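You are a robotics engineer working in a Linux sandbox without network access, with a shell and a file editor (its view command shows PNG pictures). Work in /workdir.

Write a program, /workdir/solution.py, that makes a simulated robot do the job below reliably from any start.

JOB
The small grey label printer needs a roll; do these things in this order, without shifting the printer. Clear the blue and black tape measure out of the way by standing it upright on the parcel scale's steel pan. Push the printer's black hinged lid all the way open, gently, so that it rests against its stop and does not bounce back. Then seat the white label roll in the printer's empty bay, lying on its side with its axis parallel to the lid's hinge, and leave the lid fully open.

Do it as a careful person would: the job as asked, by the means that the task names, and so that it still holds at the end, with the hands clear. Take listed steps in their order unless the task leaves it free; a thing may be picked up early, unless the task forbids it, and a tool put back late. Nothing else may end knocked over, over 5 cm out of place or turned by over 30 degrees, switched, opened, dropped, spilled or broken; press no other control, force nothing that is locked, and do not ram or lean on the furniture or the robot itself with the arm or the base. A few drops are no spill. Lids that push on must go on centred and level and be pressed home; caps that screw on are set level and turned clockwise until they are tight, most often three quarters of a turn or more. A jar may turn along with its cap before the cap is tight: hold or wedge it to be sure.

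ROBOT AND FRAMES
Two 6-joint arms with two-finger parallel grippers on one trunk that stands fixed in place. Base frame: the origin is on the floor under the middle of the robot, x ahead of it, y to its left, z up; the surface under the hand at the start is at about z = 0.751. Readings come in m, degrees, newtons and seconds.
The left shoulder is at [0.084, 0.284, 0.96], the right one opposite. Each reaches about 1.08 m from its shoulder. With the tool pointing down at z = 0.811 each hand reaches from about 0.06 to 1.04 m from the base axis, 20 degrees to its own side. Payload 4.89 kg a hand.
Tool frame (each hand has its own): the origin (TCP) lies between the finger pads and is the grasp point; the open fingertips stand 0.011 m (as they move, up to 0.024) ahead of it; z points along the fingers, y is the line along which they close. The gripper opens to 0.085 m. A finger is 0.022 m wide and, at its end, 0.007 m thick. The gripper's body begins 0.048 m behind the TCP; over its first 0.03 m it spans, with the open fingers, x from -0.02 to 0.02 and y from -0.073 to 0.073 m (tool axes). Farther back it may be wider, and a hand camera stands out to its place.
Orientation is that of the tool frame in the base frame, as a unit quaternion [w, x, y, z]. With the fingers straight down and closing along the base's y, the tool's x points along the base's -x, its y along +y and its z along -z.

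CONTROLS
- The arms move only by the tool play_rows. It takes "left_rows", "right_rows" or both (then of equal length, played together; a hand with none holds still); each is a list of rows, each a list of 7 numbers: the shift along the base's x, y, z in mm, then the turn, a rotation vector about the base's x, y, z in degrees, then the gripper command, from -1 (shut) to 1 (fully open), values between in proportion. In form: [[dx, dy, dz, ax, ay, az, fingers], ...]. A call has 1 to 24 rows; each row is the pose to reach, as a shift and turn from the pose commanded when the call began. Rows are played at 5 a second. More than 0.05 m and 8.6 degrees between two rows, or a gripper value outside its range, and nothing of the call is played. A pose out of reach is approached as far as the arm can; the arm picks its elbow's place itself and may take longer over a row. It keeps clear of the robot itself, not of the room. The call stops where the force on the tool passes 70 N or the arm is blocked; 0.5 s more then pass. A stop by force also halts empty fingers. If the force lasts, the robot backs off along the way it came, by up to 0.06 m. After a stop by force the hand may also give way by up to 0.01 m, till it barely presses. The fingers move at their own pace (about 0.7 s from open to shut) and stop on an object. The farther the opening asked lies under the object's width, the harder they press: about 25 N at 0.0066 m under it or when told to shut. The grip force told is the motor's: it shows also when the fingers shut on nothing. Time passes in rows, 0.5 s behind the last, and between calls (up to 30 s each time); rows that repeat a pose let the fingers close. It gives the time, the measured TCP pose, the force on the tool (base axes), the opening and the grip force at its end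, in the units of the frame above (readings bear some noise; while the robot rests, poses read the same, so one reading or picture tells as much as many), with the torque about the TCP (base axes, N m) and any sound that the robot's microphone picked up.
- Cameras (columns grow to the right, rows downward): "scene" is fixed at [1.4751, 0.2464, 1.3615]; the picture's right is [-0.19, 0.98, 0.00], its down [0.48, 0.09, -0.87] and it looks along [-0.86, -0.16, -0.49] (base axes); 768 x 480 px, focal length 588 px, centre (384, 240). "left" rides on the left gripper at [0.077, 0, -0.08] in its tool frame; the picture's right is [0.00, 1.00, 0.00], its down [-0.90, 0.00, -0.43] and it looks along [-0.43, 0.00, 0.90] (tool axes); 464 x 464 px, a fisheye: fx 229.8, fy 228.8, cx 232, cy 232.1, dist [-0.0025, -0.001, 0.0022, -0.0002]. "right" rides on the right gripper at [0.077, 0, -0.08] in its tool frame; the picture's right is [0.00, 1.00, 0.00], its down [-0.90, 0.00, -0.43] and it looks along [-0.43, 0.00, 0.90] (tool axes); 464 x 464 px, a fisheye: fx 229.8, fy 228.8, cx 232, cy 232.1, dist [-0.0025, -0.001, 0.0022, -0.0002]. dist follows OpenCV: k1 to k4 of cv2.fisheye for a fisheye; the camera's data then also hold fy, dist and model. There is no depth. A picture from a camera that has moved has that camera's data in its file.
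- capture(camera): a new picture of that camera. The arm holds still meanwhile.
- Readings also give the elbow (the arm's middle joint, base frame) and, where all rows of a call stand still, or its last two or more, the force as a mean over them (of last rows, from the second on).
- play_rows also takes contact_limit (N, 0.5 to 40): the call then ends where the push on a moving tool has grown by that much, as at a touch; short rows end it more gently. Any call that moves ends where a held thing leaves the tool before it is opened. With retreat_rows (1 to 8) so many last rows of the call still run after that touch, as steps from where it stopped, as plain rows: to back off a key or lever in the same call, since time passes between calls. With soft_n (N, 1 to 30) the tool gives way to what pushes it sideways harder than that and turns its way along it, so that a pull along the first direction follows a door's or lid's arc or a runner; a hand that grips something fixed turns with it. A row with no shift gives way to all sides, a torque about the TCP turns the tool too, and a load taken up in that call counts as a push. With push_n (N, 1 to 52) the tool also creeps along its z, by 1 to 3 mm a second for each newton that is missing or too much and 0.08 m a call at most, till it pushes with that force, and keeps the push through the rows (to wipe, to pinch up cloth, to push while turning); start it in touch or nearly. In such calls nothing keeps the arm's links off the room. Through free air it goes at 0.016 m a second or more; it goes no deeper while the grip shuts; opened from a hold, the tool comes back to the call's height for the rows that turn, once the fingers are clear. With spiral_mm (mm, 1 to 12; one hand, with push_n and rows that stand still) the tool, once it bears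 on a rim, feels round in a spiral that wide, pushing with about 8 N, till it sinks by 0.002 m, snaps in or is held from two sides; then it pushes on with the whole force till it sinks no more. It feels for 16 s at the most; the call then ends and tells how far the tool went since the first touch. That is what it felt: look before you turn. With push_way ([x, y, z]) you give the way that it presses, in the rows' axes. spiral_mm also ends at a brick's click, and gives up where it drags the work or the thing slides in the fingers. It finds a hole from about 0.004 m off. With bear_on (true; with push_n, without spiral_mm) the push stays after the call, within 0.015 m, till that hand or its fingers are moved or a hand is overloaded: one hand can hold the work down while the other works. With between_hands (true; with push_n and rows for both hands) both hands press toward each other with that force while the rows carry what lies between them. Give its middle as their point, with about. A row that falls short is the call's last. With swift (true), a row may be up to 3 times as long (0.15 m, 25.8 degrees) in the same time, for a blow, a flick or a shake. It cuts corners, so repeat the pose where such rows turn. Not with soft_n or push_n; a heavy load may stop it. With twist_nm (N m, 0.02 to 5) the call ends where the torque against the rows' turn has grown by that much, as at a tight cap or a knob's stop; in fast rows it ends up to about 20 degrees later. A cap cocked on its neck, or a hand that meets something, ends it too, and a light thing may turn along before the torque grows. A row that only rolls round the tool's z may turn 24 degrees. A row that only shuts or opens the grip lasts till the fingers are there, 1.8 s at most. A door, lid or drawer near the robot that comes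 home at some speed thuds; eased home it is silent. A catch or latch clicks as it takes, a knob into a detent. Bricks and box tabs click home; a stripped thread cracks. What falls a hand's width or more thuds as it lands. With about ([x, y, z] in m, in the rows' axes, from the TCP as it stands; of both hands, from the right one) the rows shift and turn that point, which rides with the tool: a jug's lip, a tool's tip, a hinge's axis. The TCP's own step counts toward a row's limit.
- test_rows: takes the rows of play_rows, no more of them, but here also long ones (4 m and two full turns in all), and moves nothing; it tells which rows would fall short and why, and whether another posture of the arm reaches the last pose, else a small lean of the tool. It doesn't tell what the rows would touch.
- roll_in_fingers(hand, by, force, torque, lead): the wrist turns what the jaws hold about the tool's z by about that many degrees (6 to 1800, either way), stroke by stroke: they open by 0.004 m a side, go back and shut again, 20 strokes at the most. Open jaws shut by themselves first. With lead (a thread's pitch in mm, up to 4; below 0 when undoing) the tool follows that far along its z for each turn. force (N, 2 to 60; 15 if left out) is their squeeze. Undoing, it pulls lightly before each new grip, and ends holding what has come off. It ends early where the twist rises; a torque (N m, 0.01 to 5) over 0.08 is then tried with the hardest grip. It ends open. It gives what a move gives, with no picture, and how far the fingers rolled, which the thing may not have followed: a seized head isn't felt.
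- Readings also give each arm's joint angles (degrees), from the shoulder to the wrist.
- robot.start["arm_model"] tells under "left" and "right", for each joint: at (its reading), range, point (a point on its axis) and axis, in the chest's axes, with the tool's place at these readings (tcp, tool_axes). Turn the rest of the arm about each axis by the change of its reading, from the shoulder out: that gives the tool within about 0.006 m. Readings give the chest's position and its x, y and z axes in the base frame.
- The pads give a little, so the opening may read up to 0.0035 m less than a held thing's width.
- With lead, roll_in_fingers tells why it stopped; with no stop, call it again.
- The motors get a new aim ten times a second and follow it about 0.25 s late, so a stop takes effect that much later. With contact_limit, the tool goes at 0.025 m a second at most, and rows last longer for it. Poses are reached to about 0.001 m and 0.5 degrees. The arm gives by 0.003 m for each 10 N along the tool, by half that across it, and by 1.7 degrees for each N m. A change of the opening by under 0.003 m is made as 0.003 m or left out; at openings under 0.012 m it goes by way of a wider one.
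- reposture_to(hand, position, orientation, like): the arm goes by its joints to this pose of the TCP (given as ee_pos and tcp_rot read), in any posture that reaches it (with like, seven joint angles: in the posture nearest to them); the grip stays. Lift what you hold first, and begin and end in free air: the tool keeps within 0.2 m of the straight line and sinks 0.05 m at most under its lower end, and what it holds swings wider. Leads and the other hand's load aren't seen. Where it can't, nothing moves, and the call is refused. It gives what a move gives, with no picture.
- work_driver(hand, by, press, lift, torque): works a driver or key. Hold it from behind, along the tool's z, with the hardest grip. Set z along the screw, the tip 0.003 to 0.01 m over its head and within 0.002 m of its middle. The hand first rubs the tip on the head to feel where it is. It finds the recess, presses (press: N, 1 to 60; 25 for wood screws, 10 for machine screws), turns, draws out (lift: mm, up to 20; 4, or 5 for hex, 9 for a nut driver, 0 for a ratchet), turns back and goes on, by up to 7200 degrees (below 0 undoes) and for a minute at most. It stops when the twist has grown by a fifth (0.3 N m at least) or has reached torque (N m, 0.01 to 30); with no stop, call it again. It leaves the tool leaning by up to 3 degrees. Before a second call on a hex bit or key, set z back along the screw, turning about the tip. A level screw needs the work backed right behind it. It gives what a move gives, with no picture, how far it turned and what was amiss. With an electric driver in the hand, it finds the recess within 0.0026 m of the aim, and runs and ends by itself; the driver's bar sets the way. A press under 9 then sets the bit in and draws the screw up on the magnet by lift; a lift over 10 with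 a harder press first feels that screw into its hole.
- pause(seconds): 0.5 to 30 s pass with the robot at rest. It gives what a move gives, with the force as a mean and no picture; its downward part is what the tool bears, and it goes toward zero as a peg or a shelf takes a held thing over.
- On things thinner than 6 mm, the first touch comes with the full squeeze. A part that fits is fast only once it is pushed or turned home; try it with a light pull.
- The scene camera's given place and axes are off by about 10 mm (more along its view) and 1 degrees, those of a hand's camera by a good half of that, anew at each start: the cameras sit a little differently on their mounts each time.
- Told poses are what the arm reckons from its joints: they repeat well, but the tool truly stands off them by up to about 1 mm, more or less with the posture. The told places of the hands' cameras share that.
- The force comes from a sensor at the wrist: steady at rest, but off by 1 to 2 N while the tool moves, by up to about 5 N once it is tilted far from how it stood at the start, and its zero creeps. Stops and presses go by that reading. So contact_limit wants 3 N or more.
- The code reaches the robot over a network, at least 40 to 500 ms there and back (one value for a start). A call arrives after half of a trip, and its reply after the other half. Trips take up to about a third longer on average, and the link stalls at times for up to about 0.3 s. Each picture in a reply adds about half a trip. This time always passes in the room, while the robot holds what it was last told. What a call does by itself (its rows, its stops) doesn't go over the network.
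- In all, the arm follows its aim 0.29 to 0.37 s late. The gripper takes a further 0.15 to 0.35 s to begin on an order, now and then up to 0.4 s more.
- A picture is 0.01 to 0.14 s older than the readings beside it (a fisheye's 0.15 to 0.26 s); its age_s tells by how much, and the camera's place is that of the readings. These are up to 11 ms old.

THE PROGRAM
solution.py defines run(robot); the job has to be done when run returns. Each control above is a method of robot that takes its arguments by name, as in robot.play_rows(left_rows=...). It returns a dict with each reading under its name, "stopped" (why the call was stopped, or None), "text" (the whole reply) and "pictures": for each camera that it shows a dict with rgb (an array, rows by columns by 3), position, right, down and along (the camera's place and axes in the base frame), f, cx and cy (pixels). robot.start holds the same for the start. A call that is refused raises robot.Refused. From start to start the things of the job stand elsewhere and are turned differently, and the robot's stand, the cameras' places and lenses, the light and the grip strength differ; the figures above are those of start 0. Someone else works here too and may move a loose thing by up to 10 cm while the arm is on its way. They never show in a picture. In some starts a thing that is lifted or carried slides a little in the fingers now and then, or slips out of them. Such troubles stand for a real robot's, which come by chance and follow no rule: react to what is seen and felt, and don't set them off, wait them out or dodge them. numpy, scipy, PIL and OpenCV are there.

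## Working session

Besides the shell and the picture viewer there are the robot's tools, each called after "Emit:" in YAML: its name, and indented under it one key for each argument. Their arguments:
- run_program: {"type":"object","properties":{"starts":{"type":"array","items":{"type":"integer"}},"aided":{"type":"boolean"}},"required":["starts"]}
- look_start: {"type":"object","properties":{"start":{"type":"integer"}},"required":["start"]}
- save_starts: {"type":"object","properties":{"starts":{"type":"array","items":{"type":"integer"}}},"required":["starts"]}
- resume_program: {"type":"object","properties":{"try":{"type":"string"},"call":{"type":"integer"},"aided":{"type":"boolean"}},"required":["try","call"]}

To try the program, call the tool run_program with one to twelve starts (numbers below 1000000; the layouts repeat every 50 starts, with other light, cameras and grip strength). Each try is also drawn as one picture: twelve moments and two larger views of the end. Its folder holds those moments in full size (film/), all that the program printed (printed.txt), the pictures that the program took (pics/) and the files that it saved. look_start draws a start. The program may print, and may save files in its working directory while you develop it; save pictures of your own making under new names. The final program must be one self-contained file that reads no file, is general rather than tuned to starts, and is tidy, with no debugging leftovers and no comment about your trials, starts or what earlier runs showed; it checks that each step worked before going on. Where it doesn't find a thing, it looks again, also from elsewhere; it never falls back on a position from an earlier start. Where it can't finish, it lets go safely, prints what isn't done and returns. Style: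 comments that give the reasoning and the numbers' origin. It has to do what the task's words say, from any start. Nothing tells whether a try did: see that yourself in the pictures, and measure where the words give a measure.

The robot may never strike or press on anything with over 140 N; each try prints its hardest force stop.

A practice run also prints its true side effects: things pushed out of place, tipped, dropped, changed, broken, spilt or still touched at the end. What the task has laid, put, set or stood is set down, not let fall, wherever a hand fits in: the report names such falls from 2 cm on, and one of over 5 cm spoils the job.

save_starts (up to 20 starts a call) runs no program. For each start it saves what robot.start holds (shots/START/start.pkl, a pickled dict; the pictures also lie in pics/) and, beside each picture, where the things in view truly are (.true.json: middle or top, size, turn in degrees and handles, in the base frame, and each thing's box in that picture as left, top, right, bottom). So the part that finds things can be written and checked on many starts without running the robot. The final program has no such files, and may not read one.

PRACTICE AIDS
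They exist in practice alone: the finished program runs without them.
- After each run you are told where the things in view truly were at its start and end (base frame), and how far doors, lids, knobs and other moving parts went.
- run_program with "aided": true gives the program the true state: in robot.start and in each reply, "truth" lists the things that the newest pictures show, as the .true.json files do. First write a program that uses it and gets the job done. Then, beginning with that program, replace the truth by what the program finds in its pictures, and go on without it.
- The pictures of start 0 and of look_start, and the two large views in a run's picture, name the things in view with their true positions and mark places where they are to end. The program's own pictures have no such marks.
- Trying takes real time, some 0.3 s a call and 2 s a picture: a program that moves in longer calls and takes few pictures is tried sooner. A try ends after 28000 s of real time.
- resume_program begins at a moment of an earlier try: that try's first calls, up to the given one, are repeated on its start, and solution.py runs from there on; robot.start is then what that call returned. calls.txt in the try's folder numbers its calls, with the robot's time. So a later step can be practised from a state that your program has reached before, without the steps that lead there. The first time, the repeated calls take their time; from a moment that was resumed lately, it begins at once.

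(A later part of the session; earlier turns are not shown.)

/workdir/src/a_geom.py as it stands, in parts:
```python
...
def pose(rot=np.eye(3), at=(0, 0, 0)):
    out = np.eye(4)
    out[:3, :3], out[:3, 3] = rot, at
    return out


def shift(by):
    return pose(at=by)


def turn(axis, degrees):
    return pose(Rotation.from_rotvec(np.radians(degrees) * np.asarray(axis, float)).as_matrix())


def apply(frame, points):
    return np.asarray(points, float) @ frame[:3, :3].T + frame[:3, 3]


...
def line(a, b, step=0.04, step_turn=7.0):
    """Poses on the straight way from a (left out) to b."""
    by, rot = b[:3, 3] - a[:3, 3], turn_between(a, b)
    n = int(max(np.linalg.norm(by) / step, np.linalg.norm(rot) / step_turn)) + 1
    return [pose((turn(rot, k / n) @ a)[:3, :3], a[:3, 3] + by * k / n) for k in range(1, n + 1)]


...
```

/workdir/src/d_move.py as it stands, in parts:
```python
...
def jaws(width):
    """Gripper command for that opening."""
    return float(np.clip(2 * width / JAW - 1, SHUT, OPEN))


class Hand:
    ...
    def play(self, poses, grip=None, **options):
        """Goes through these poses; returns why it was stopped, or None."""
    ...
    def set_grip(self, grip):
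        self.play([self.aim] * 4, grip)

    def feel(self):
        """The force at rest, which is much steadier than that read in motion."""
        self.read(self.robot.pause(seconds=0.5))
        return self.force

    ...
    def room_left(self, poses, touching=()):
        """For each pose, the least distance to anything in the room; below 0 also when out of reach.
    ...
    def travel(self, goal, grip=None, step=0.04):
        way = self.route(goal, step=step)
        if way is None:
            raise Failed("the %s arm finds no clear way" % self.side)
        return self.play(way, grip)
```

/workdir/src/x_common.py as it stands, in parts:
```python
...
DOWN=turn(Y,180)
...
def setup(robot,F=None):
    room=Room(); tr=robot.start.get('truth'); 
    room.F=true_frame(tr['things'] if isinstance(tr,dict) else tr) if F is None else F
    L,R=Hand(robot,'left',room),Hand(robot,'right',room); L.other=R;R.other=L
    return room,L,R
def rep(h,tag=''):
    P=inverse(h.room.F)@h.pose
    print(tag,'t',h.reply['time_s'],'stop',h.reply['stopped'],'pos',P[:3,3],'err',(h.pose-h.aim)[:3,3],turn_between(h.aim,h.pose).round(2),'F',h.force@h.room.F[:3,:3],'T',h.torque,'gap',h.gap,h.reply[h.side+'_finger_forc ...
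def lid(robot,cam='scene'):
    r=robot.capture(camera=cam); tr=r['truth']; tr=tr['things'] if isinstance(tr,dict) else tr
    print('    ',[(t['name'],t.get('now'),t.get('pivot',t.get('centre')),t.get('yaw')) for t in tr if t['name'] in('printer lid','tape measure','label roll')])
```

View /workdir/v/a.png

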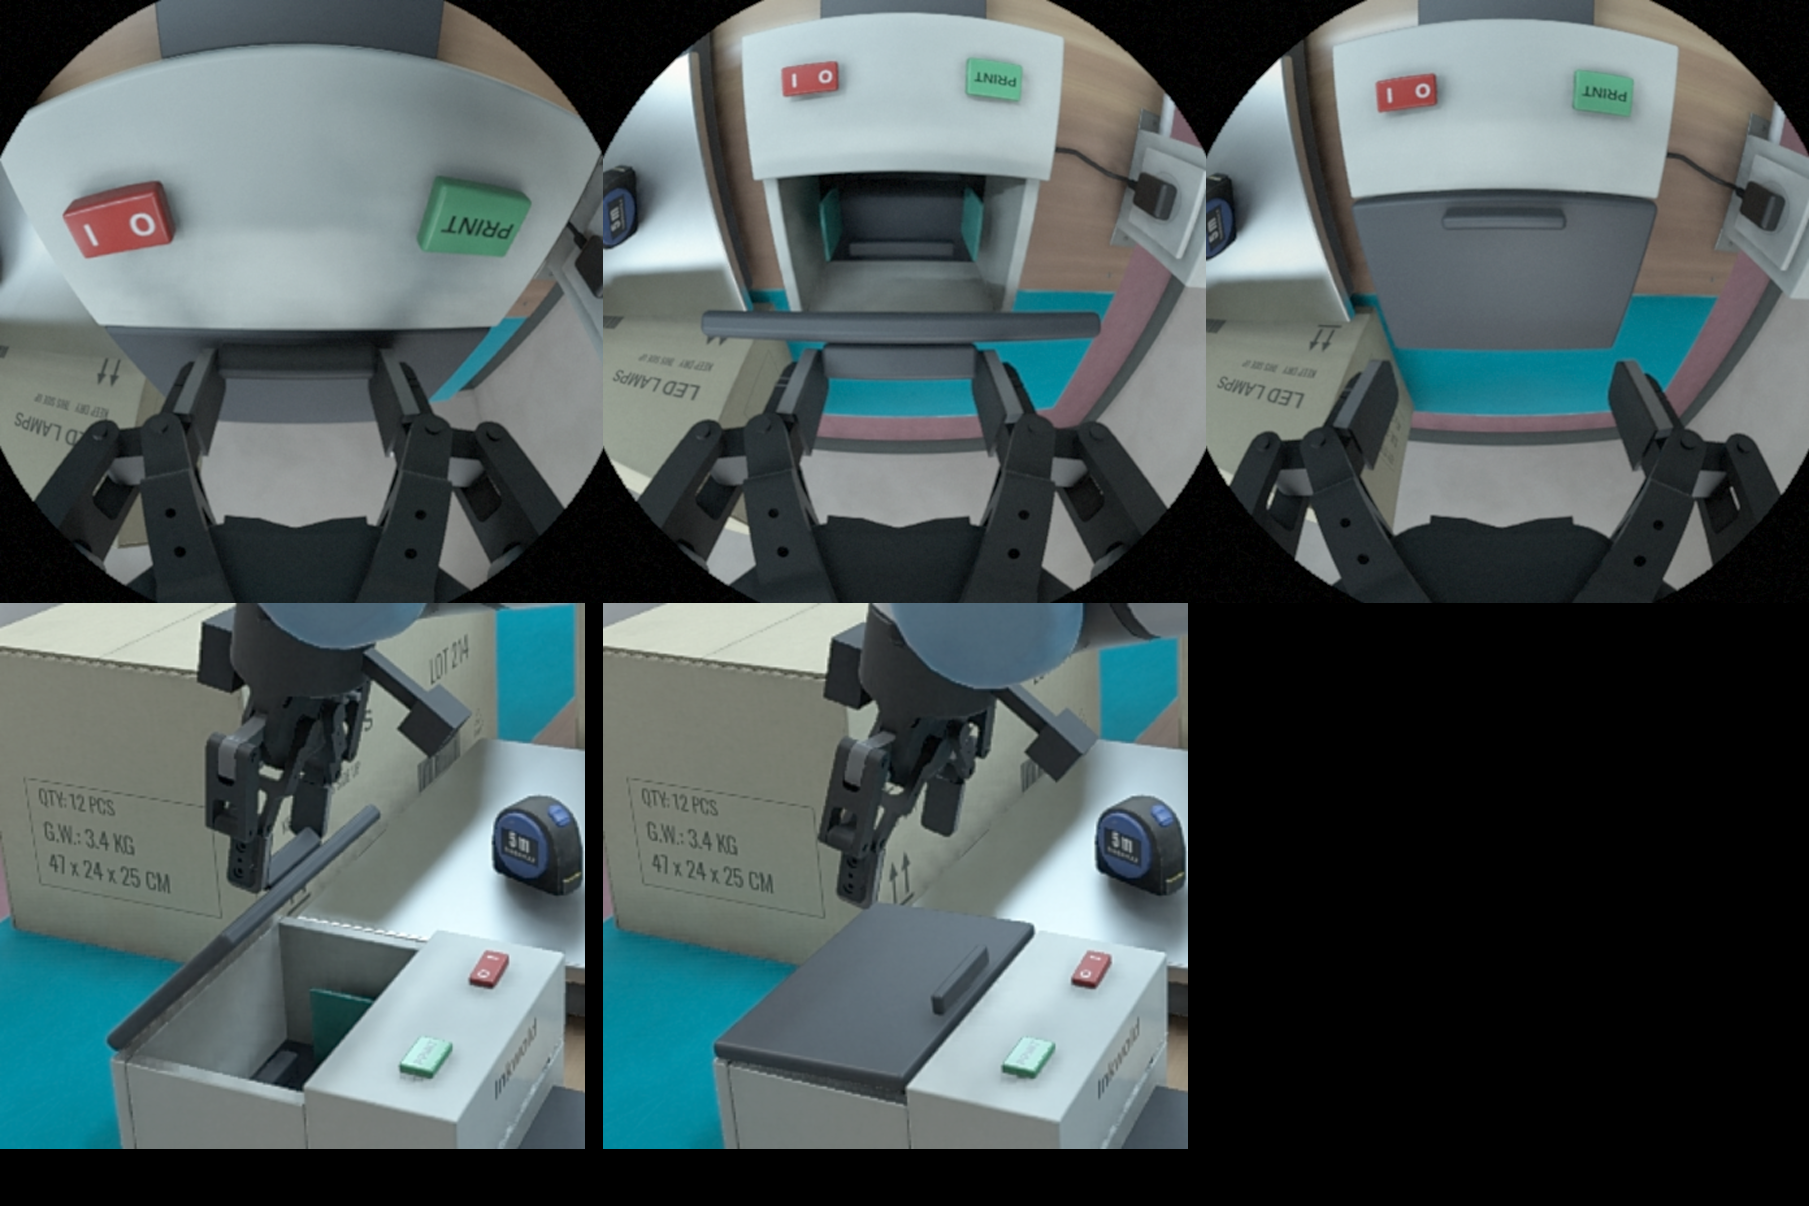

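```bash
cd /workdir; cat runs/004_start39/calls.txt | tr '\n' ';'; FR=$(head -1 runs/004_start39/printed.txt); cat >> src/x_common.py <<'E'
def tip(w): return 0.011+np.sqrt(0.0571**2-(w/2-0.005)**2)-0.0435
def go(h,G,step=0.02,touch=('printer','tape'),**k):
    w=line(h.aim,G,step); m=h.room_left(w,touch).min()
    assert m>-0.004,m
    return h.play(w,**k)
def ang(r):
    tr=r['truth']; tr=tr['things'] if isinstance(tr,dict) else tr
    return [t['now'] for t in tr if t['name']=='printer lid']
def extra(r): return [l for l in r['text'].split('\n') if not l.startswith(('left','right','chest','time'))]
E
cat > src/x1.py <<E
def run(robot):
    room,L,R=setup(robot,np.array($FR)); F=room.F; h=L
    def P(a,b): return F@shift(apply(turn(Y,a),(-0.113,0,0.007)))@turn(Y,b)@DOWN@shift((-0.011,0,-tip(0.06)))
    h.aim=F@shift((-0.114,0,0.007))@turn(Y,-25)@DOWN@shift((-0.011,0,-tip(0.06)))
    h.set_grip(jaws(0.05)); h.feel(); rep(h,'shut')
    for a in (0.5,1,1.5,2,3,4,6,10):
        h.play([P(a,-25+a)]*3); rep(h,a); print(ang(h.reply),extra(h.reply))
    h.play([P(x,max(-15,x-85)) for x in np.linspace(10,72,20)[1:]]); h.feel(); rep(h,72); lid(robot)
    h.play([h.aim],jaws(0.07)); rep(h); print(extra(h.reply))
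    for k in range(6):
        r=robot.capture(camera='left'); print(r.get('time_s'),ang(r),extra(r))
    h.feel();print(extra(h.reply)); lid(robot)
E
cat src/a_geom.py src/c_arm.py src/d_move.py src/x_common.py src/x1.py > solution.py
```

```text
1 3.0 s play_rows;2 6.6 s play_rows;3 6.8 s capture;4 8.6 s play_rows;5 8.8 s capture;6 13.6 s play_rows;7 13.8 s capture;8 15.8 s play_rows;9 18.1 s play_rows;10 19.9 s play_rows;11 24.8 s play_rows;12 26.7 s play_rows;13 28.9 s play_rows;14 30.2 s pause;15 32.6 s play_rows;16 34.5 s play_rows;17 34.8 s capture;18 39.7 s play_rows;19 40.0 s capture;20 45.8 s play_rows;21 48.2 s play_rows;22 48.4 s capture;23 53.2 s play_rows;24 53.5 s capture;25 55.4 s play_rows;26 56.7 s pause;27 56.9 s capture;28 59.3 s play_rows;29 60.5 s pause;30 60.8 s capture;31 62.9 s play_rows;32 64.2 s pause;33 66.2 s play_rows;34 67.5 s pause;35 69.6 s play_rows;36 70.8 s pause;37 72.9 s play_rows;38 74.1 s pause;39 74.3 s capture;40 74.7 s capture;41 76.5 s play_rows;42 77.7 s pause;43 80.2 s play_rows;44 81.4 s pause;45 81.7 s capture;46 82.0 s capture;
```

Emit:
resume_program:
  try: "004_start39"
  call: 26
  aided: true

```text
start 39: the program ran to its end; ended at 84 s after 22 calls; force stops 0; side effects: printer lid was not taken as far as it goes; picture: runs/005_start39/film.png
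truly, at the start (base frame, m): tape measure middle [0.889, 0.243, 0.901], turned -91.0 degrees; scale platter top [0.844, -0.112, 0.805], turned -90.0 degrees; printer lid middle [0.887, 0.243, 0.862], turned to -0.0 degrees (shut 0.0, open 100.0); label roll middle [0.486, -0.029, 0.784], turned -2.0 degrees; bench lamp switch middle [0.519, 0.488, 1.137], turned to 8.0 degrees (shut -8.0, open 8.0); cleaning rag middle [0.392, 0.374, 0.745], its own corners [[0.253, 0.423, 0.745], [0.255, 0.42, 0.746], [0.512, 0.45, 0.746], [0.513, 0.452, 0.745]], 52% lying open; daylight lamp box middle [0.532, -0.29, 0.857], turned -91.0 degrees; print button middle [0.775, 0.29, 0.871], slid to -0.0 (shut 0.0, open 0.003); short carton flap middle [0.782, -0.351, 1.041], turned to 120.0 degrees (shut 0.0, open 120.0)
truly, at the end (base frame, m): tape measure middle [0.824, -0.036, 0.838], turned 159.0 degrees; scale platter top [0.844, -0.112, 0.805], turned -90.0 degrees; printer lid middle [0.932, 0.241, 0.92], turned to 70.6 degrees (shut 0.0, open 100.0); label roll middle [0.486, -0.029, 0.784], turned -2.0 degrees; label roll bay top [0.886, 0.242, 0.763], turned -91.0 degrees; printer switch middle [0.776, 0.2, 0.871], turned to -8.0 degrees (shut -8.0, open 8.0); print button middle [0.778, 0.29, 0.871], slid to -0.0 (shut 0.0, open 0.003); label printer middle [0.808, 0.244, 0.807], turned -91.0 degrees; label printer cord middle [0.851, 0.392, 0.755]; label printer plug middle [0.834, 0.481, 0.817], turned -1.0 degrees; long carton flap middle [0.628, -0.612, 1.046], turned to 120.0 degrees (shut 0.0, open 120.0); daylight lamp box middle [0.527, -0.425, 0.857], turned -86.0 degrees; daylight lamp box middle [0.527, -0.56, 0.857], turned -95.0 degrees; daylight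 lamp box middle [0.532, -0.29, 0.857], turned -91.0 degrees; short carton flap middle [0.782, -0.351, 1.041], turned to 120.0 degrees (shut 0.0, open 120.0); long carton flap middle [1.061, -0.161, 0.992], turned to -0.2 degrees (shut 0.0, open 120.0)
truly, parts that move: printer lid turns from 0 (shut) to 100 (open) degrees: -0 at the start, -0 to 72.3 on the way, 70.6 at the end; bench lamp switch turns from -8 (shut) to 8 (open) degrees: 8 at the start, 8 to 8 on the way, 8 at the end; print button slides from 0 (shut) to 3 (open) mm: -0 at the start, -0 to -0 on the way, -0 at the end; short carton flap turns from 0 (shut) to 120 (open) degrees: 120 at the start, 120 to 120 on the way, 120 at the end; long carton flap turns from 0 (shut) to 120 (open) degrees: 120 at the start, 120 to 120 on the way, 120 at the end; printer switch turns from -8 (shut) to 8 (open) degrees: -8 at the start, -8 to -8 on the way, -8 at the end; long carton flap turns from 0 (shut) to 120 (open) degrees: 120 at the start, 120 to 120 on the way, 120 at the end; long carton flap turns from 0 (shut) to 120 (open) degrees: -0.2 at the start, -0.2 to -0.2 on the way, -0.2 at the end
shut t 60.2 stop None pos [-0.1117 -0.0002  0.0289] err [ 0.0003 -0.0002  0.0002] [0.03 0.18 0.01] F [-0.2164  0.7957  1.2   ] T [-0.05  0.1   0.27] gap 0.0599 21.9
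0.5 t 61.6 stop None pos [-0.1116 -0.0002  0.029 ] err [-0.0009 -0.0002 -0.0007] [ 0.13 -0.1   0.03] F [-2.4543 -2.2508 -0.2   ] T [0.44 0.06 0.06] gap 0.0599 22.3
[0.0] []
1 t 63.1 stop None pos [-0.1114 -0.0002  0.0291] err [-0.001  -0.0002 -0.0016] [ 0.15  0.1  -0.08] F [-3.0809 -0.9634 -2.    ] T [-0.04  0.08  0.13] gap 0.0599 22.1
[0.0] []
1.5 t 64.5 stop None pos [-0.1111 -0.0002  0.0294] err [-0.0009 -0.0002 -0.0022] [ 0.15  0.43 -0.08] F [-3.6746 -1.2757 -3.7   ] T [-0.07  0.06  0.07] gap 0.0599 22.1
[0.1] []
2 t 66.2 stop None pos [-0.111  -0.0002  0.0296] err [-0.0011 -0.0002 -0.003 ] [ 0.14  0.04 -0.08] F [-3.448  -2.5713 -4.3   ] T [0.32 0.07 0.01] gap 0.0599 21.8
[0.1] []
3 t 67.7 stop None pos [-0.1087  0.0007  0.0308] err [ 0.0007  0.0007 -0.0037] [-0.02  0.32  0.12] F [-1.5422 -2.8322 -7.5   ] T [0.33 0.11 0.24] gap 0.0599 22.1
[0.6] []
4 t 69.1 stop None pos [-0.1077  0.0003  0.0369] err [0.001  0.0003 0.0005] [-0.04 -0.43  0.12] F [ 4.2094 -0.4137 -0.2   ] T [ 0.38 -0.04  0.28] gap 0.0599 22.5
[3.7] []
6 t 70.5 stop None pos [-0.1066  0.0004  0.0402] err [0.0007 0.0004 0.    ] [-0.06 -0.34  0.12] F [ 4.5196 -0.9075 -1.4   ] T [-0.07 -0.03 -0.09] gap 0.0599 21.6
[5.4] []
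10 t 72.0 stop None pos [-0.1034  0.0001  0.0475] err [ 0.0009  0.0001 -0.0001] [-0.22 -0.06  0.22] F [ 0.8039 -0.1835 -1.6   ] T [ 0.26 -0.01  0.36] gap 0.0599 22.4
[9.4] []
72 t 77.9 stop None pos [-0.0209 -0.0002  0.1305] err [ 0.0009 -0.0002  0.    ] [ 0.01 -0.1   0.02] F [ 1.1936  0.3246 -3.9   ] T [ 0.26 -0.02 -0.15] gap 0.0599 22.5
     [('tape measure', None, [0.824, -0.036, 0.838], 159.0), ('printer lid', 72.2, [0.95, 0.241, 0.865], None), ('label roll', None, [0.486, -0.029, 0.784], -2.0)]
 t 79.7 stop None pos [-0.0218 -0.0003  0.1307] err [-0.     -0.0003  0.0002] [ 0.01 -0.21  0.02] F [ 0.2143 -0.6957  0.    ] T [0.12 0.01 0.04] gap 0.0707 0.2
[]
None [70.6] ['taken']
None [70.6] ['taken']
None [70.6] ['taken']
None [70.6] ['taken']
None [70.6] ['taken']
None [70.6] ['taken']
[]
     [('tape measure', None, [0.824, -0.036, 0.838], 159.0), ('printer lid', 70.6, [0.952, 0.241, 0.862], None), ('label roll', None, [0.486, -0.029, 0.784], -2.0)]
```

```bash
cd /workdir; head -c 2600 $(ls -d runs/* | tail -1)/printed.txt
```

```text
shut t 60.2 stop None pos [-0.1117 -0.0002  0.0289] err [ 0.0003 -0.0002  0.0002] [0.03 0.18 0.01] F [-0.2164  0.7957  1.2   ] T [-0.05  0.1   0.27] gap 0.0599 21.9
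0.5 t 61.6 stop None pos [-0.1116 -0.0002  0.029 ] err [-0.0009 -0.0002 -0.0007] [ 0.13 -0.1   0.03] F [-2.4543 -2.2508 -0.2   ] T [0.44 0.06 0.06] gap 0.0599 22.3
[0.0] []
1 t 63.1 stop None pos [-0.1114 -0.0002  0.0291] err [-0.001  -0.0002 -0.0016] [ 0.15  0.1  -0.08] F [-3.0809 -0.9634 -2.    ] T [-0.04  0.08  0.13] gap 0.0599 22.1
[0.0] []
1.5 t 64.5 stop None pos [-0.1111 -0.0002  0.0294] err [-0.0009 -0.0002 -0.0022] [ 0.15  0.43 -0.08] F [-3.6746 -1.2757 -3.7   ] T [-0.07  0.06  0.07] gap 0.0599 22.1
[0.1] []
2 t 66.2 stop None pos [-0.111  -0.0002  0.0296] err [-0.0011 -0.0002 -0.003 ] [ 0.14  0.04 -0.08] F [-3.448  -2.5713 -4.3   ] T [0.32 0.07 0.01] gap 0.0599 21.8
[0.1] []
3 t 67.7 stop None pos [-0.1087  0.0007  0.0308] err [ 0.0007  0.0007 -0.0037] [-0.02  0.32  0.12] F [-1.5422 -2.8322 -7.5   ] T [0.33 0.11 0.24] gap 0.0599 22.1
[0.6] []
4 t 69.1 stop None pos [-0.1077  0.0003  0.0369] err [0.001  0.0003 0.0005] [-0.04 -0.43  0.12] F [ 4.2094 -0.4137 -0.2   ] T [ 0.38 -0.04  0.28] gap 0.0599 22.5
[3.7] []
6 t 70.5 stop None pos [-0.1066  0.0004  0.0402] err [0.0007 0.0004 0.    ] [-0.06 -0.34  0.12] F [ 4.5196 -0.9075 -1.4   ] T [-0.07 -0.03 -0.09] gap 0.0599 21.6
[5.4] []
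10 t 72.0 stop None pos [-0.1034  0.0001  0.0475] err [ 0.0009  0.0001 -0.0001] [-0.22 -0.06  0.22] F [ 0.8039 -0.1835 -1.6   ] T [ 0.26 -0.01  0.36] gap 0.0599 22.4
[9.4] []
72 t 77.9 stop None pos [-0.0209 -0.0002  0.1305] err [ 0.0009 -0.0002  0.    ] [ 0.01 -0.1   0.02] F [ 1.1936  0.3246 -3.9   ] T [ 0.26 -0.02 -0.15] gap 0.0599 22.5
     [('tape measure', None, [0.824, -0.036, 0.838], 159.0), ('printer lid', 72.2, [0.95, 0.241, 0.865], None), ('label roll', None, [0.486, -0.029, 0.784], -2.0)]
 t 79.7 stop None pos [-0.0218 -0.0003  0.1307] err [-0.     -0.0003  0.0002] [ 0.01 -0.21  0.02] F [ 0.2143 -0.6957  0.    ] T [0.12 0.01 0.04] gap 0.0707 0.2
[]
None [70.6] ['taken']
None [70.6] ['taken']
None [70.6] ['taken']
None [70.6] ['taken']
None [70.6] ['taken']
None [70.6] ['taken']
[]
     [('tape measure', None, [0.824, -0.036, 0.838], 159.0), ('printer lid', 70.6, [0.952, 0.241, 0.862], None), ('label roll', None, [0.486, -0.029, 0.784], -2.0)]
```

```bash
cd /workdir; grep "chest axes" runs/003_start0/printed.txt | head -1; cat > src/x1.py <<E
def run(robot):
    room,L,R=setup(robot); F=room.F; h=L
    R.travel(pose(DOWN[:3,:3],(0.42,-0.45,1.22)))
    def P(a,b): return F@shift(apply(turn(Y,a),(-0.114,0,0.007)))@turn(Y,b)@DOWN@shift((-0.011,0,-tip(0.06)))
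    room.extra=[('tape',(-0.08,-0.04,-0.04,0.04,0,0.075))]
    h.travel(shift((-0.01,0,0.05))@P(0,-25))
    go(h,P(0,-25),0.01,grip=jaws(0.078)); f0=h.feel()
    h.set_grip(jaws(0.05)); out=[]
    for a in np.arange(0.5,9,0.5):
        h.play([P(a,-25+a)]*3); t=[t for t in h.reply['truth'] if t['name']=='printer lid'][0]
        f=(h.force-f0)@F[:3,:3]; d=(np.array(t['pivot'])-F[:3,3])*1000
        out.append('%.1f:%.1f(%.0f,%.1f|%.0f,%.0f)%s'%(a,t['now'],f[0],f[2],d[0],d[2],''.join(extra(h.reply))))
        if t['now']>4: break
    print(h.reply['left_finger_force'],' '.join(out))
E
cat src/a_geom.py src/c_arm.py src/d_move.py src/x_common.py src/x1.py > solution.py
```

```text
chest axes: [[1.0, -0.0001, 0.0], [0.0001, 1.0, -0.0001], [0.0, 0.0001, 1.0]] []
```

Emit:
run_program:
  starts: [39,89,139,1,21,22]
  aided: true

```text
start 39: the program ran to its end; ended at 28 s after 15 calls; force stops 0; side effects: printer lid is still touched; printer lid was not taken as far as it goes; picture: runs/006_start39/film.png
truly, at the start (base frame, m): tape measure middle [0.889, 0.243, 0.901], turned -91.0 degrees; scale platter top [0.844, -0.112, 0.805], turned -90.0 degrees; printer lid middle [0.887, 0.243, 0.862], turned to -0.0 degrees (shut 0.0, open 100.0); label roll middle [0.486, -0.029, 0.784], turned -2.0 degrees; bench lamp switch middle [0.519, 0.488, 1.137], turned to 8.0 degrees (shut -8.0, open 8.0); cleaning rag middle [0.392, 0.374, 0.745], its own corners [[0.253, 0.423, 0.745], [0.255, 0.42, 0.746], [0.512, 0.45, 0.746], [0.513, 0.452, 0.745]], 52% lying open; daylight lamp box middle [0.532, -0.29, 0.857], turned -91.0 degrees; print button middle [0.775, 0.29, 0.871], slid to -0.0 (shut 0.0, open 0.003); short carton flap middle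 [0.782, -0.351, 1.041], turned to 120.0 degrees (shut 0.0, open 120.0)
truly, at the end (base frame, m): tape measure middle [0.892, 0.243, 0.906], turned -91.0 degrees; scale platter top [0.844, -0.112, 0.805], turned -90.0 degrees; printer lid middle [0.888, 0.243, 0.867], turned to 4.3 degrees (shut 0.0, open 100.0); label roll middle [0.486, -0.029, 0.784], turned -2.0 degrees; printer switch middle [0.773, 0.2, 0.871], turned to -8.0 degrees (shut -8.0, open 8.0); print button middle [0.775, 0.29, 0.871], slid to -0.0 (shut 0.0, open 0.003); label printer middle [0.805, 0.244, 0.807], turned -91.0 degrees; label printer cord middle [0.849, 0.392, 0.755]; label printer plug middle [0.834, 0.481, 0.817], turned -1.0 degrees; long carton flap middle [0.628, -0.612, 1.046], turned to 120.0 degrees (shut 0.0, open 120.0); parcel scale middle [0.814, -0.112, 0.776], turned -90.0 degrees; daylight lamp box middle [0.527, -0.425, 0.857], turned -86.0 degrees; daylight lamp box middle [0.527, -0.56, 0.857], turned -95.0 degrees; daylight lamp box middle [0.532, -0.29, 0.857], turned -91.0 degrees; short carton flap middle [0.782, -0.351, 1.041], turned to 120.0 degrees (shut 0.0, open 120.0); daylight lamp box middle [0.523, -0.69, 0.857], turned -88.0 degrees
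truly, parts that move: printer lid turns from 0 (shut) to 100 (open) degrees: -0 at the start, -0 to 4.3 on the way, 4.3 at the end; bench lamp switch turns from -8 (shut) to 8 (open) degrees: 8 at the start, 8 to 8 on the way, 8 at the end; print button slides from 0 (shut) to 3 (open) mm: -0 at the start, -0 to -0 on the way, -0 at the end; short carton flap turns from 0 (shut) to 120 (open) degrees: 120 at the start, 120 to 120 on the way, 120 at the end; long carton flap turns from 0 (shut) to 120 (open) degrees: 120 at the start, 120 to 120 on the way, 120 at the end; printer switch turns from -8 (shut) to 8 (open) degrees: -8 at the start, -8 to -8 on the way, -8 at the end
22.7 0.5:0.0(0,-2.8|-0,0) 1.0:0.1(-1,-6.2|-0,0) 1.5:0.1(-2,-9.2|-0,0) 2.0:0.1(-3,-9.9|-0,0) 2.5:0.2(-1,-13.2|-0,0) 3.0:3.1(1,-0.9|-0,0) 3.5:3.1(0,-2.4|-0,0) 4.0:3.4(-1,-2.6|-0,0) 4.5:4.0(1,-3.1|-0,0) 5.0:4.2(-0,-3.5|-0,0)

start 89: the program ran to its end; ended at 35 s after 17 calls; force stops 0; side effects: printer lid is still touched; printer lid was not taken as far as it goes; picture: runs/006_start89/film.png
truly, at the start (base frame, m): tape measure middle [0.889, 0.243, 0.899], turned -91.0 degrees; scale platter top [0.844, -0.112, 0.802], turned -90.0 degrees; printer lid middle [0.887, 0.243, 0.86], turned to -0.0 degrees (shut 0.0, open 100.0); label roll middle [0.486, -0.029, 0.781], turned -2.0 degrees; bench lamp switch middle [0.519, 0.488, 1.135], turned to 8.0 degrees (shut -8.0, open 8.0); print button middle [0.775, 0.29, 0.869], slid to -0.0 (shut 0.0, open 0.003); printer switch middle [0.773, 0.2, 0.869], turned to -8.0 degrees (shut -8.0, open 8.0); daylight lamp box middle [0.532, -0.29, 0.854], turned -91.0 degrees
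truly, at the end (base frame, m): tape measure middle [0.894, 0.244, 0.903], turned -91.0 degrees; scale platter top [0.844, -0.112, 0.802], turned -90.0 degrees; printer lid middle [0.889, 0.243, 0.865], turned to 4.5 degrees (shut 0.0, open 100.0); label roll middle [0.486, -0.029, 0.781], turned -2.0 degrees; printer switch middle [0.775, 0.2, 0.869], turned to -8.0 degrees (shut -8.0, open 8.0); print button middle [0.776, 0.29, 0.869], slid to -0.0 (shut 0.0, open 0.003); label printer middle [0.806, 0.245, 0.805], turned -91.0 degrees; label printer cord middle [0.85, 0.392, 0.752]; label printer plug middle [0.834, 0.481, 0.814], turned -1.0 degrees; long carton flap middle [0.628, -0.612, 1.044], turned to 120.0 degrees (shut 0.0, open 120.0); parcel scale middle [0.814, -0.112, 0.773], turned -90.0 degrees; daylight lamp box middle [0.527, -0.425, 0.854], turned -86.0 degrees; daylight lamp box middle [0.527, -0.56, 0.854], turned -95.0 degrees; daylight lamp box middle [0.532, -0.29, 0.854], turned -91.0 degrees; short carton flap middle [0.782, -0.351, 1.039], turned to 120.0 degrees (shut 0.0, open 120.0); daylight lamp box middle [0.523, -0.69, 0.854], turned -88.0 degrees
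truly, parts that move: printer lid turns from 0 (shut) to 100 (open) degrees: -0 at the start, -0 to 4.5 on the way, 4.5 at the end; bench lamp switch turns from -8 (shut) to 8 (open) degrees: 8 at the start, 8 to 8 on the way, 8 at the end; print button slides from 0 (shut) to 3 (open) mm: -0 at the start, -0 to -0 on the way, -0 at the end; printer switch turns from -8 (shut) to 8 (open) degrees: -8 at the start, -8 to -8 on the way, -8 at the end; long carton flap turns from 0 (shut) to 120 (open) degrees: 120 at the start, 120 to 120 on the way, 120 at the end; short carton flap turns from 0 (shut) to 120 (open) degrees: 120 at the start, 120 to 120 on the way, 120 at the end
39.4 0.5:0.0(0,-2.9|0,1) 1.0:0.0(1,-5.0|0,1) 1.5:0.1(-3,-6.6|1,1) 2.0:0.1(-1,-11.6|1,1) 2.5:2.7(1,-3.0|2,1) 3.0:2.5(3,-1.4|2,1) 3.5:2.6(5,-3.1|2,1) 4.0:2.7(3,-1.9|2,1) 4.5:3.2(5,-4.0|2,1) 5.0:3.9(6,-4.0|2,1) 5.5:4.0(5,-4.4|1,1) 6.0:4.5(1,-2.4|1,1)

start 139: the program ran to its end; ended at 27 s after 15 calls; force stops 0; side effects: printer lid is still touched; printer lid was not taken as far as it goes; picture: runs/006_start139/film.png
truly, at the start (base frame, m): tape measure middle [0.889, 0.243, 0.912], turned -91.0 degrees; scale platter top [0.844, -0.112, 0.815], turned -90.0 degrees; printer lid middle [0.887, 0.243, 0.873], turned to -0.0 degrees (shut 0.0, open 100.0); label roll middle [0.486, -0.029, 0.794], turned -2.0 degrees; bench lamp switch middle [0.519, 0.488, 1.148], turned to 8.0 degrees (shut -8.0, open 8.0); short carton flap middle [0.782, -0.351, 1.052], turned to 120.0 degrees (shut 0.0, open 120.0); daylight lamp box middle [0.532, -0.29, 0.867], turned -91.0 degrees; tare button middle [0.68, -0.174, 0.803], slid to -0.0 (shut 0.0, open 0.003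); daylight lamp box middle [0.527, -0.425, 0.867], turned -86.0 degrees; scale switch middle [0.68, -0.239, 0.803], turned to 8.0 degrees (shut -8.0, open 8.0); print button middle [0.775, 0.29, 0.882], slid to -0.0 (shut 0.0, open 0.003); printer switch middle [0.773, 0.2, 0.882], turned to -8.0 degrees (shut -8.0, open 8.0); daylight lamp box middle [0.723, -0.423, 0.878], turned -1.0 degrees
truly, at the end (base frame, m): tape measure middle [0.894, 0.243, 0.916], turned -91.0 degrees; scale platter top [0.844, -0.112, 0.815], turned -90.0 degrees; printer lid middle [0.889, 0.243, 0.877], turned to 4.0 degrees (shut 0.0, open 100.0); label roll middle [0.486, -0.029, 0.794], turned -2.0 degrees; printer switch middle [0.775, 0.201, 0.882], turned to -8.0 degrees (shut -8.0, open 8.0); print button middle [0.776, 0.291, 0.882], slid to -0.0 (shut 0.0, open 0.003); label printer middle [0.807, 0.245, 0.818], turned -91.0 degrees; label printer cord middle [0.85, 0.392, 0.765]; label printer plug middle [0.834, 0.481, 0.827], turned -1.0 degrees; long carton flap middle [0.628, -0.612, 1.057], turned to 120.0 degrees (shut 0.0, open 120.0); daylight lamp box middle [0.527, -0.425, 0.867], turned -86.0 degrees; parcel scale middle [0.814, -0.112, 0.786], turned -90.0 degrees; daylight lamp box middle [0.527, -0.56, 0.867], turned -95.0 degrees; daylight lamp box middle [0.532, -0.29, 0.867], turned -91.0 degrees; short carton flap middle [0.782, -0.351, 1.052], turned to 120.0 degrees (shut 0.0, open 120.0); daylight lamp box middle [0.523, -0.69, 0.867], turned -88.0 degrees
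truly, parts that move: printer lid turns from 0 (shut) to 100 (open) degrees: -0 at the start, -0 to 4.1 on the way, 4 at the end; bench lamp switch turns from -8 (shut) to 8 (open) degrees: 8 at the start, 8 to 8 on the way, 8 at the end; short carton flap turns from 0 (shut) to 120 (open) degrees: 120 at the start, 120 to 120 on the way, 120 at the end; tare button slides from 0 (shut) to 3 (open) mm: -0 at the start, -0 to -0 on the way, -0 at the end; scale switch turns from -8 (shut) to 8 (open) degrees: 8 at the start, 8 to 8 on the way, 8 at the end; print button slides from 0 (shut) to 3 (open) mm: -0 at the start, -0 to -0 on the way, -0 at the end; printer switch turns from -8 (shut) to 8 (open) degrees: -8 at the start, -8 to -8 on the way, -8 at the end; long carton flap turns from 0 (shut) to 120 (open) degrees: 120 at the start, 120 to 120 on the way, 120 at the end
32.1 0.5:0.0(-0,-3.0|0,0) 1.0:0.0(-0,-5.0|0,0) 1.5:0.0(0,-6.9|0,0) 2.0:0.1(2,-9.1|1,0) 2.5:0.1(-2,-12.2|1,0) 3.0:3.7(2,-1.6|2,0) 3.5:3.2(5,-3.7|2,0) 4.0:3.2(5,-3.8|2,0) 4.5:3.6(2,-3.0|1,0) 5.0:4.1(5,-3.4|1,0)

start 1: the program ran to its end; ended at 24 s after 13 calls; force stops 0; side effects: printer lid is still touched; printer lid was not taken as far as it goes; picture: runs/006_start1/film.png
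truly, at the start (base frame, m): tape measure middle [0.872, 0.262, 0.899], turned -88.0 degrees; scale platter top [0.83, -0.07, 0.802], turned -88.0 degrees; printer lid middle [0.871, 0.262, 0.86], turned to -0.0 degrees (shut 0.0, open 100.0); label roll middle [0.457, -0.162, 0.781], turned 20.0 degrees; bench lamp switch middle [0.489, 0.485, 1.135], turned to 8.0 degrees (shut -8.0, open 8.0); daylight lamp box middle [0.547, -0.291, 0.854], turned -88.0 degrees; print button middle [0.756, 0.303, 0.869], slid to -0.0 (shut 0.0, open 0.003); printer switch middle [0.759, 0.213, 0.869], turned to -8.0 degrees (shut -8.0, open 8.0); short carton flap middle [0.8, -0.337, 1.039], turned to 120.0 degrees (shut 0.0, open 120.0); tare button middle [0.668, -0.138, 0.79], slid to -0.0 (shut 0.0, open 0.003); scale switch middle [0.671, -0.203, 0.79], turned to 8.0 degrees (shut -8.0, open 8.0)
truly, at the end (base frame, m): tape measure middle [0.876, 0.262, 0.903], turned -88.0 degrees; scale platter top [0.83, -0.07, 0.802], turned -88.0 degrees; printer lid middle [0.872, 0.262, 0.865], turned to 4.5 degrees (shut 0.0, open 100.0); label roll middle [0.457, -0.162, 0.781], turned 20.0 degrees; printer switch middle [0.76, 0.213, 0.869], turned to -8.0 degrees (shut -8.0, open 8.0); print button middle [0.757, 0.303, 0.869], slid to -0.0 (shut 0.0, open 0.003); label printer middle [0.789, 0.259, 0.805], turned -88.0 degrees; label printer cord middle [0.824, 0.409, 0.752]; label printer plug middle [0.804, 0.497, 0.814], turned 2.0 degrees; long carton flap middle [0.662, -0.607, 1.043], turned to 120.0 degrees (shut 0.0, open 120.0); parcel scale middle [0.8, -0.071, 0.773], turned -88.0 degrees; daylight lamp box middle [0.55, -0.426, 0.854], turned -83.0 degrees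; daylight lamp box middle [0.558, -0.56, 0.854], turned -92.0 degrees; daylight lamp box middle [0.547, -0.291, 0.854], turned -88.0 degrees; short carton flap middle [0.8, -0.337, 1.039], turned to 120.0 degrees (shut 0.0, open 120.0); tare button middle [0.668, -0.138, 0.79], slid to -0.0 (shut 0.0, open 0.003)
truly, parts that move: printer lid turns from 0 (shut) to 100 (open) degrees: -0 at the start, -0 to 4.5 on the way, 4.5 at the end; bench lamp switch turns from -8 (shut) to 8 (open) degrees: 8 at the start, 8 to 8 on the way, 8 at the end; print button slides from 0 (shut) to 3 (open) mm: -0 at the start, -0 to -0 on the way, -0 at the end; printer switch turns from -8 (shut) to 8 (open) degrees: -8 at the start, -8 to -8 on the way, -8 at the end; short carton flap turns from 0 (shut) to 120 (open) degrees: 120 at the start, 120 to 120 on the way, 120 at the end; tare button slides from 0 (shut) to 3 (open) mm: -0 at the start, -0 to -0 on the way, -0 at the end; scale switch turns from -8 (shut) to 8 (open) degrees: 8 at the start, 8 to 8 on the way, 8 at the end; long carton flap turns from 0 (shut) to 120 (open) degrees: 120 at the start, 120 to 120 on the way, 120 at the end
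25.7 0.5:-0.0(-0,0.5|0,0) 1.0:0.0(-2,-1.0|0,0) 1.5:0.0(-3,-3.1|0,0) 2.0:0.0(-3,-4.8|0,0) 2.5:0.1(-3,-6.6|0,0) 3.0:0.1(-1,-7.9|0,0) 3.5:0.1(-2,-10.4|0,0) 4.0:4.5(1,-2.3|0,0)

start 21: the program ran to its end; ended at 28 s after 15 calls; force stops 0; side effects: printer lid is still touched; printer lid was not taken as far as it goes; picture: runs/006_start21/film.png
truly, at the start (base frame, m): tape measure middle [0.854, 0.277, 0.916], turned -88.0 degrees; scale platter top [0.654, -0.045, 0.818], turned -180.0 degrees; printer lid middle [0.852, 0.277, 0.877], turned to -0.0 degrees (shut 0.0, open 100.0); label roll middle [0.268, 0.107, 0.799], turned 174.0 degrees; bench lamp switch middle [0.471, 0.501, 1.152], turned to 8.0 degrees (shut -8.0, open 8.0); scale switch middle [0.527, 0.119, 0.805], turned to 8.0 degrees (shut -8.0, open 8.0); daylight lamp box middle [0.528, -0.275, 0.872], turned -88.0 degrees; cleaning rag middle [0.35, 0.38, 0.76], its own corners [[0.209, 0.422, 0.76], [0.211, 0.419, 0.761], [0.466, 0.463, 0.761], [0.467, 0.465, 0.76]], 52% lying open; tare button middle [0.592, 0.119, 0.805], slid to -0.0 (shut 0.0, open 0.003); parcel scale middle [0.654, -0.015, 0.789], turned -180.0 degrees; print button middle [0.738, 0.318, 0.886], slid to -0.0 (shut 0.0, open 0.003); printer switch middle [0.741, 0.228, 0.886], turned to -8.0 degrees (shut -8.0, open 8.0); short carton flap middle [0.781, -0.321, 1.056], turned to 120.0 degrees (shut 0.0, open 120.0)
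truly, at the end (base frame, m): tape measure middle [0.857, 0.277, 0.921], turned -88.0 degrees; scale platter top [0.654, -0.045, 0.818], turned -180.0 degrees; printer lid middle [0.853, 0.277, 0.882], turned to 4.3 degrees (shut 0.0, open 100.0); label roll middle [0.268, 0.107, 0.799], turned 174.0 degrees; printer switch middle [0.741, 0.228, 0.886], turned to -8.0 degrees (shut -8.0, open 8.0); print button middle [0.738, 0.318, 0.886], slid to -0.0 (shut 0.0, open 0.003); label printer middle [0.771, 0.274, 0.822], turned -88.0 degrees; label printer cord middle [0.806, 0.424, 0.77]; label printer plug middle [0.786, 0.513, 0.832], turned 2.0 degrees; tare button middle [0.592, 0.119, 0.805], slid to -0.0 (shut 0.0, open 0.003); long carton flap middle [0.642, -0.591, 1.061], turned to 120.0 degrees (shut 0.0, open 120.0); scale switch middle [0.527, 0.119, 0.805], turned to 8.0 degrees (shut -8.0, open 8.0); parcel scale middle [0.654, -0.015, 0.789], turned -180.0 degrees; daylight lamp box middle [0.531, -0.41, 0.872], turned -83.0 degrees; daylight lamp box middle [0.538, -0.545, 0.872], turned -92.0 degrees; daylight lamp box middle [0.528, -0.275, 0.872], turned -88.0 degrees
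truly, parts that move: printer lid turns from 0 (shut) to 100 (open) degrees: -0 at the start, -0 to 4.3 on the way, 4.3 at the end; bench lamp switch turns from -8 (shut) to 8 (open) degrees: 8 at the start, 8 to 8 on the way, 8 at the end; scale switch turns from -8 (shut) to 8 (open) degrees: 8 at the start, 8 to 8 on the way, 8 at the end; tare button slides from 0 (shut) to 3 (open) mm: -0 at the start, -0 to -0 on the way, -0 at the end; print button slides from 0 (shut) to 3 (open) mm: -0 at the start, -0 to -0 on the way, -0 at the end; printer switch turns from -8 (shut) to 8 (open) degrees: -8 at the start, -8 to -8 on the way, -8 at the end; short carton flap turns from 0 (shut) to 120 (open) degrees: 120 at the start, 120 to 120 on the way, 120 at the end; long carton flap turns from 0 (shut) to 120 (open) degrees: 120 at the start, 120 to 120 on the way, 120 at the end
33.6 0.5:0.0(-0,-2.9|-0,0) 1.0:0.0(-1,-5.9|-0,0) 1.5:0.1(-2,-6.4|-0,0) 2.0:0.1(-3,-8.4|-0,0) 2.5:0.1(-4,-10.1|-0,0) 3.0:3.0(1,-1.0|1,0) 3.5:2.8(0,-2.8|1,0) 4.0:3.2(-1,-3.2|1,0) 4.5:3.5(-0,-3.2|1,0) 5.0:4.3(1,-3.8|1,0)

start 22: the program ran to its end; ended at 38 s after 22 calls; force stops 0; side effects: printer lid is still touched; printer lid was not taken as far as it goes; picture: runs/006_start22/film.png
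truly, at the start (base frame, m): tape measure middle [0.876, 0.316, 0.909], turned -85.0 degrees; scale platter top [0.851, -0.018, 0.812], turned -85.0 degrees; printer lid middle [0.874, 0.316, 0.87], turned to -0.0 degrees (shut 0.0, open 100.0); label roll middle [0.516, 0.035, 0.791], turned -142.0 degrees; bench lamp switch middle [0.481, 0.518, 1.145], turned to 8.0 degrees (shut -8.0, open 8.0); daylight lamp box middle [0.581, -0.253, 0.864], turned -85.0 degrees; print button middle [0.758, 0.35, 0.879], slid to -0.0 (shut 0.0, open 0.003); printer switch middle [0.766, 0.261, 0.879], turned to -8.0 degrees (shut -8.0, open 8.0); short carton flap middle [0.836, -0.286, 1.049], turned to 120.0 degrees (shut 0.0, open 120.0); cleaning rag middle [0.367, 0.391, 0.753], its own corners [[0.224, 0.425, 0.752], [0.226, 0.422, 0.754], [0.479, 0.48, 0.754], [0.479, 0.482, 0.752]], 52% lying open; tare button middle [0.694, -0.094, 0.8], slid to -0.0 (shut 0.0, open 0.003); daylight lamp box middle [0.591, -0.388, 0.864], turned -80.0 degrees
truly, at the end (base frame, m): tape measure middle [0.879, 0.316, 0.92], turned -85.0 degrees; scale platter top [0.851, -0.018, 0.812], turned -85.0 degrees; printer lid middle [0.878, 0.316, 0.881], turned to 0.2 degrees (shut 0.0, open 100.0); label roll middle [0.516, 0.035, 0.791], turned -142.0 degrees; print button middle [0.761, 0.35, 0.885], slid to -0.0 (shut 0.0, open 0.003); printer switch middle [0.77, 0.261, 0.885], turned to -8.0 degrees (shut -8.0, open 8.0); label printer middle [0.799, 0.309, 0.823], turned -85.0 degrees; label printer cord middle [0.825, 0.46, 0.767]; label printer plug middle [0.795, 0.547, 0.824], turned 5.0 degrees; parcel scale middle [0.821, -0.02, 0.783], turned -85.0 degrees; long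 carton flap middle [0.712, -0.563, 1.054], turned to 120.0 degrees (shut 0.0, open 120.0); daylight lamp box middle [0.591, -0.388, 0.864], turned -80.0 degrees; daylight lamp box middle [0.606, -0.522, 0.864], turned -89.0 degrees; daylight lamp box middle [0.581, -0.253, 0.864], turned -85.0 degrees; tare button middle [0.694, -0.094, 0.8], slid to -0.0 (shut 0.0, open 0.003)
truly, parts that move: printer lid turns from 0 (shut) to 100 (open) degrees: -0 at the start, -0 to 0.2 on the way, 0.2 at the end; bench lamp switch turns from -8 (shut) to 8 (open) degrees: 8 at the start, 8 to 8 on the way, 8 at the end; print button slides from 0 (shut) to 3 (open) mm: -0 at the start, -0 to -0 on the way, -0 at the end; printer switch turns from -8 (shut) to 8 (open) degrees: -8 at the start, -8 to -8 on the way, -8 at the end; short carton flap turns from 0 (shut) to 120 (open) degrees: 120 at the start, 120 to 120 on the way, 120 at the end; tare button slides from 0 (shut) to 3 (open) mm: -0 at the start, -0 to -0 on the way, -0 at the end; long carton flap turns from 0 (shut) to 120 (open) degrees: 120 at the start, 120 to 120 on the way, 120 at the end
26.1 0.5:0.0(-0,-2.9|0,0) 1.0:0.0(-0,-6.3|0,0) 1.5:0.0(-2,-5.1|0,0) 2.0:0.1(-4,-7.9|0,0) 2.5:0.1(-3,-9.8|0,0) 3.0:0.1(-3,-11.6|0,1) 3.5:0.1(-3,-11.4|0,1) 4.0:0.2(-1,-16.6|2,2) 4.5:0.1(0,-15.4|3,5) 5.0:0.2(0,-16.2|3,7) 5.5:0.2(-0,-16.5|3,7) 6.0:0.2(-0,-16.8|3,9) 6.5:0.2(-0,-17.2|3,11) 7.0:0.2(0,-16.7|3,11) 7.5:0.2(-0,-16.4|4,11) 8.0:0.2(0,-16.8|4,13) 8.5:0.2(0,-16.9|4,13)
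```

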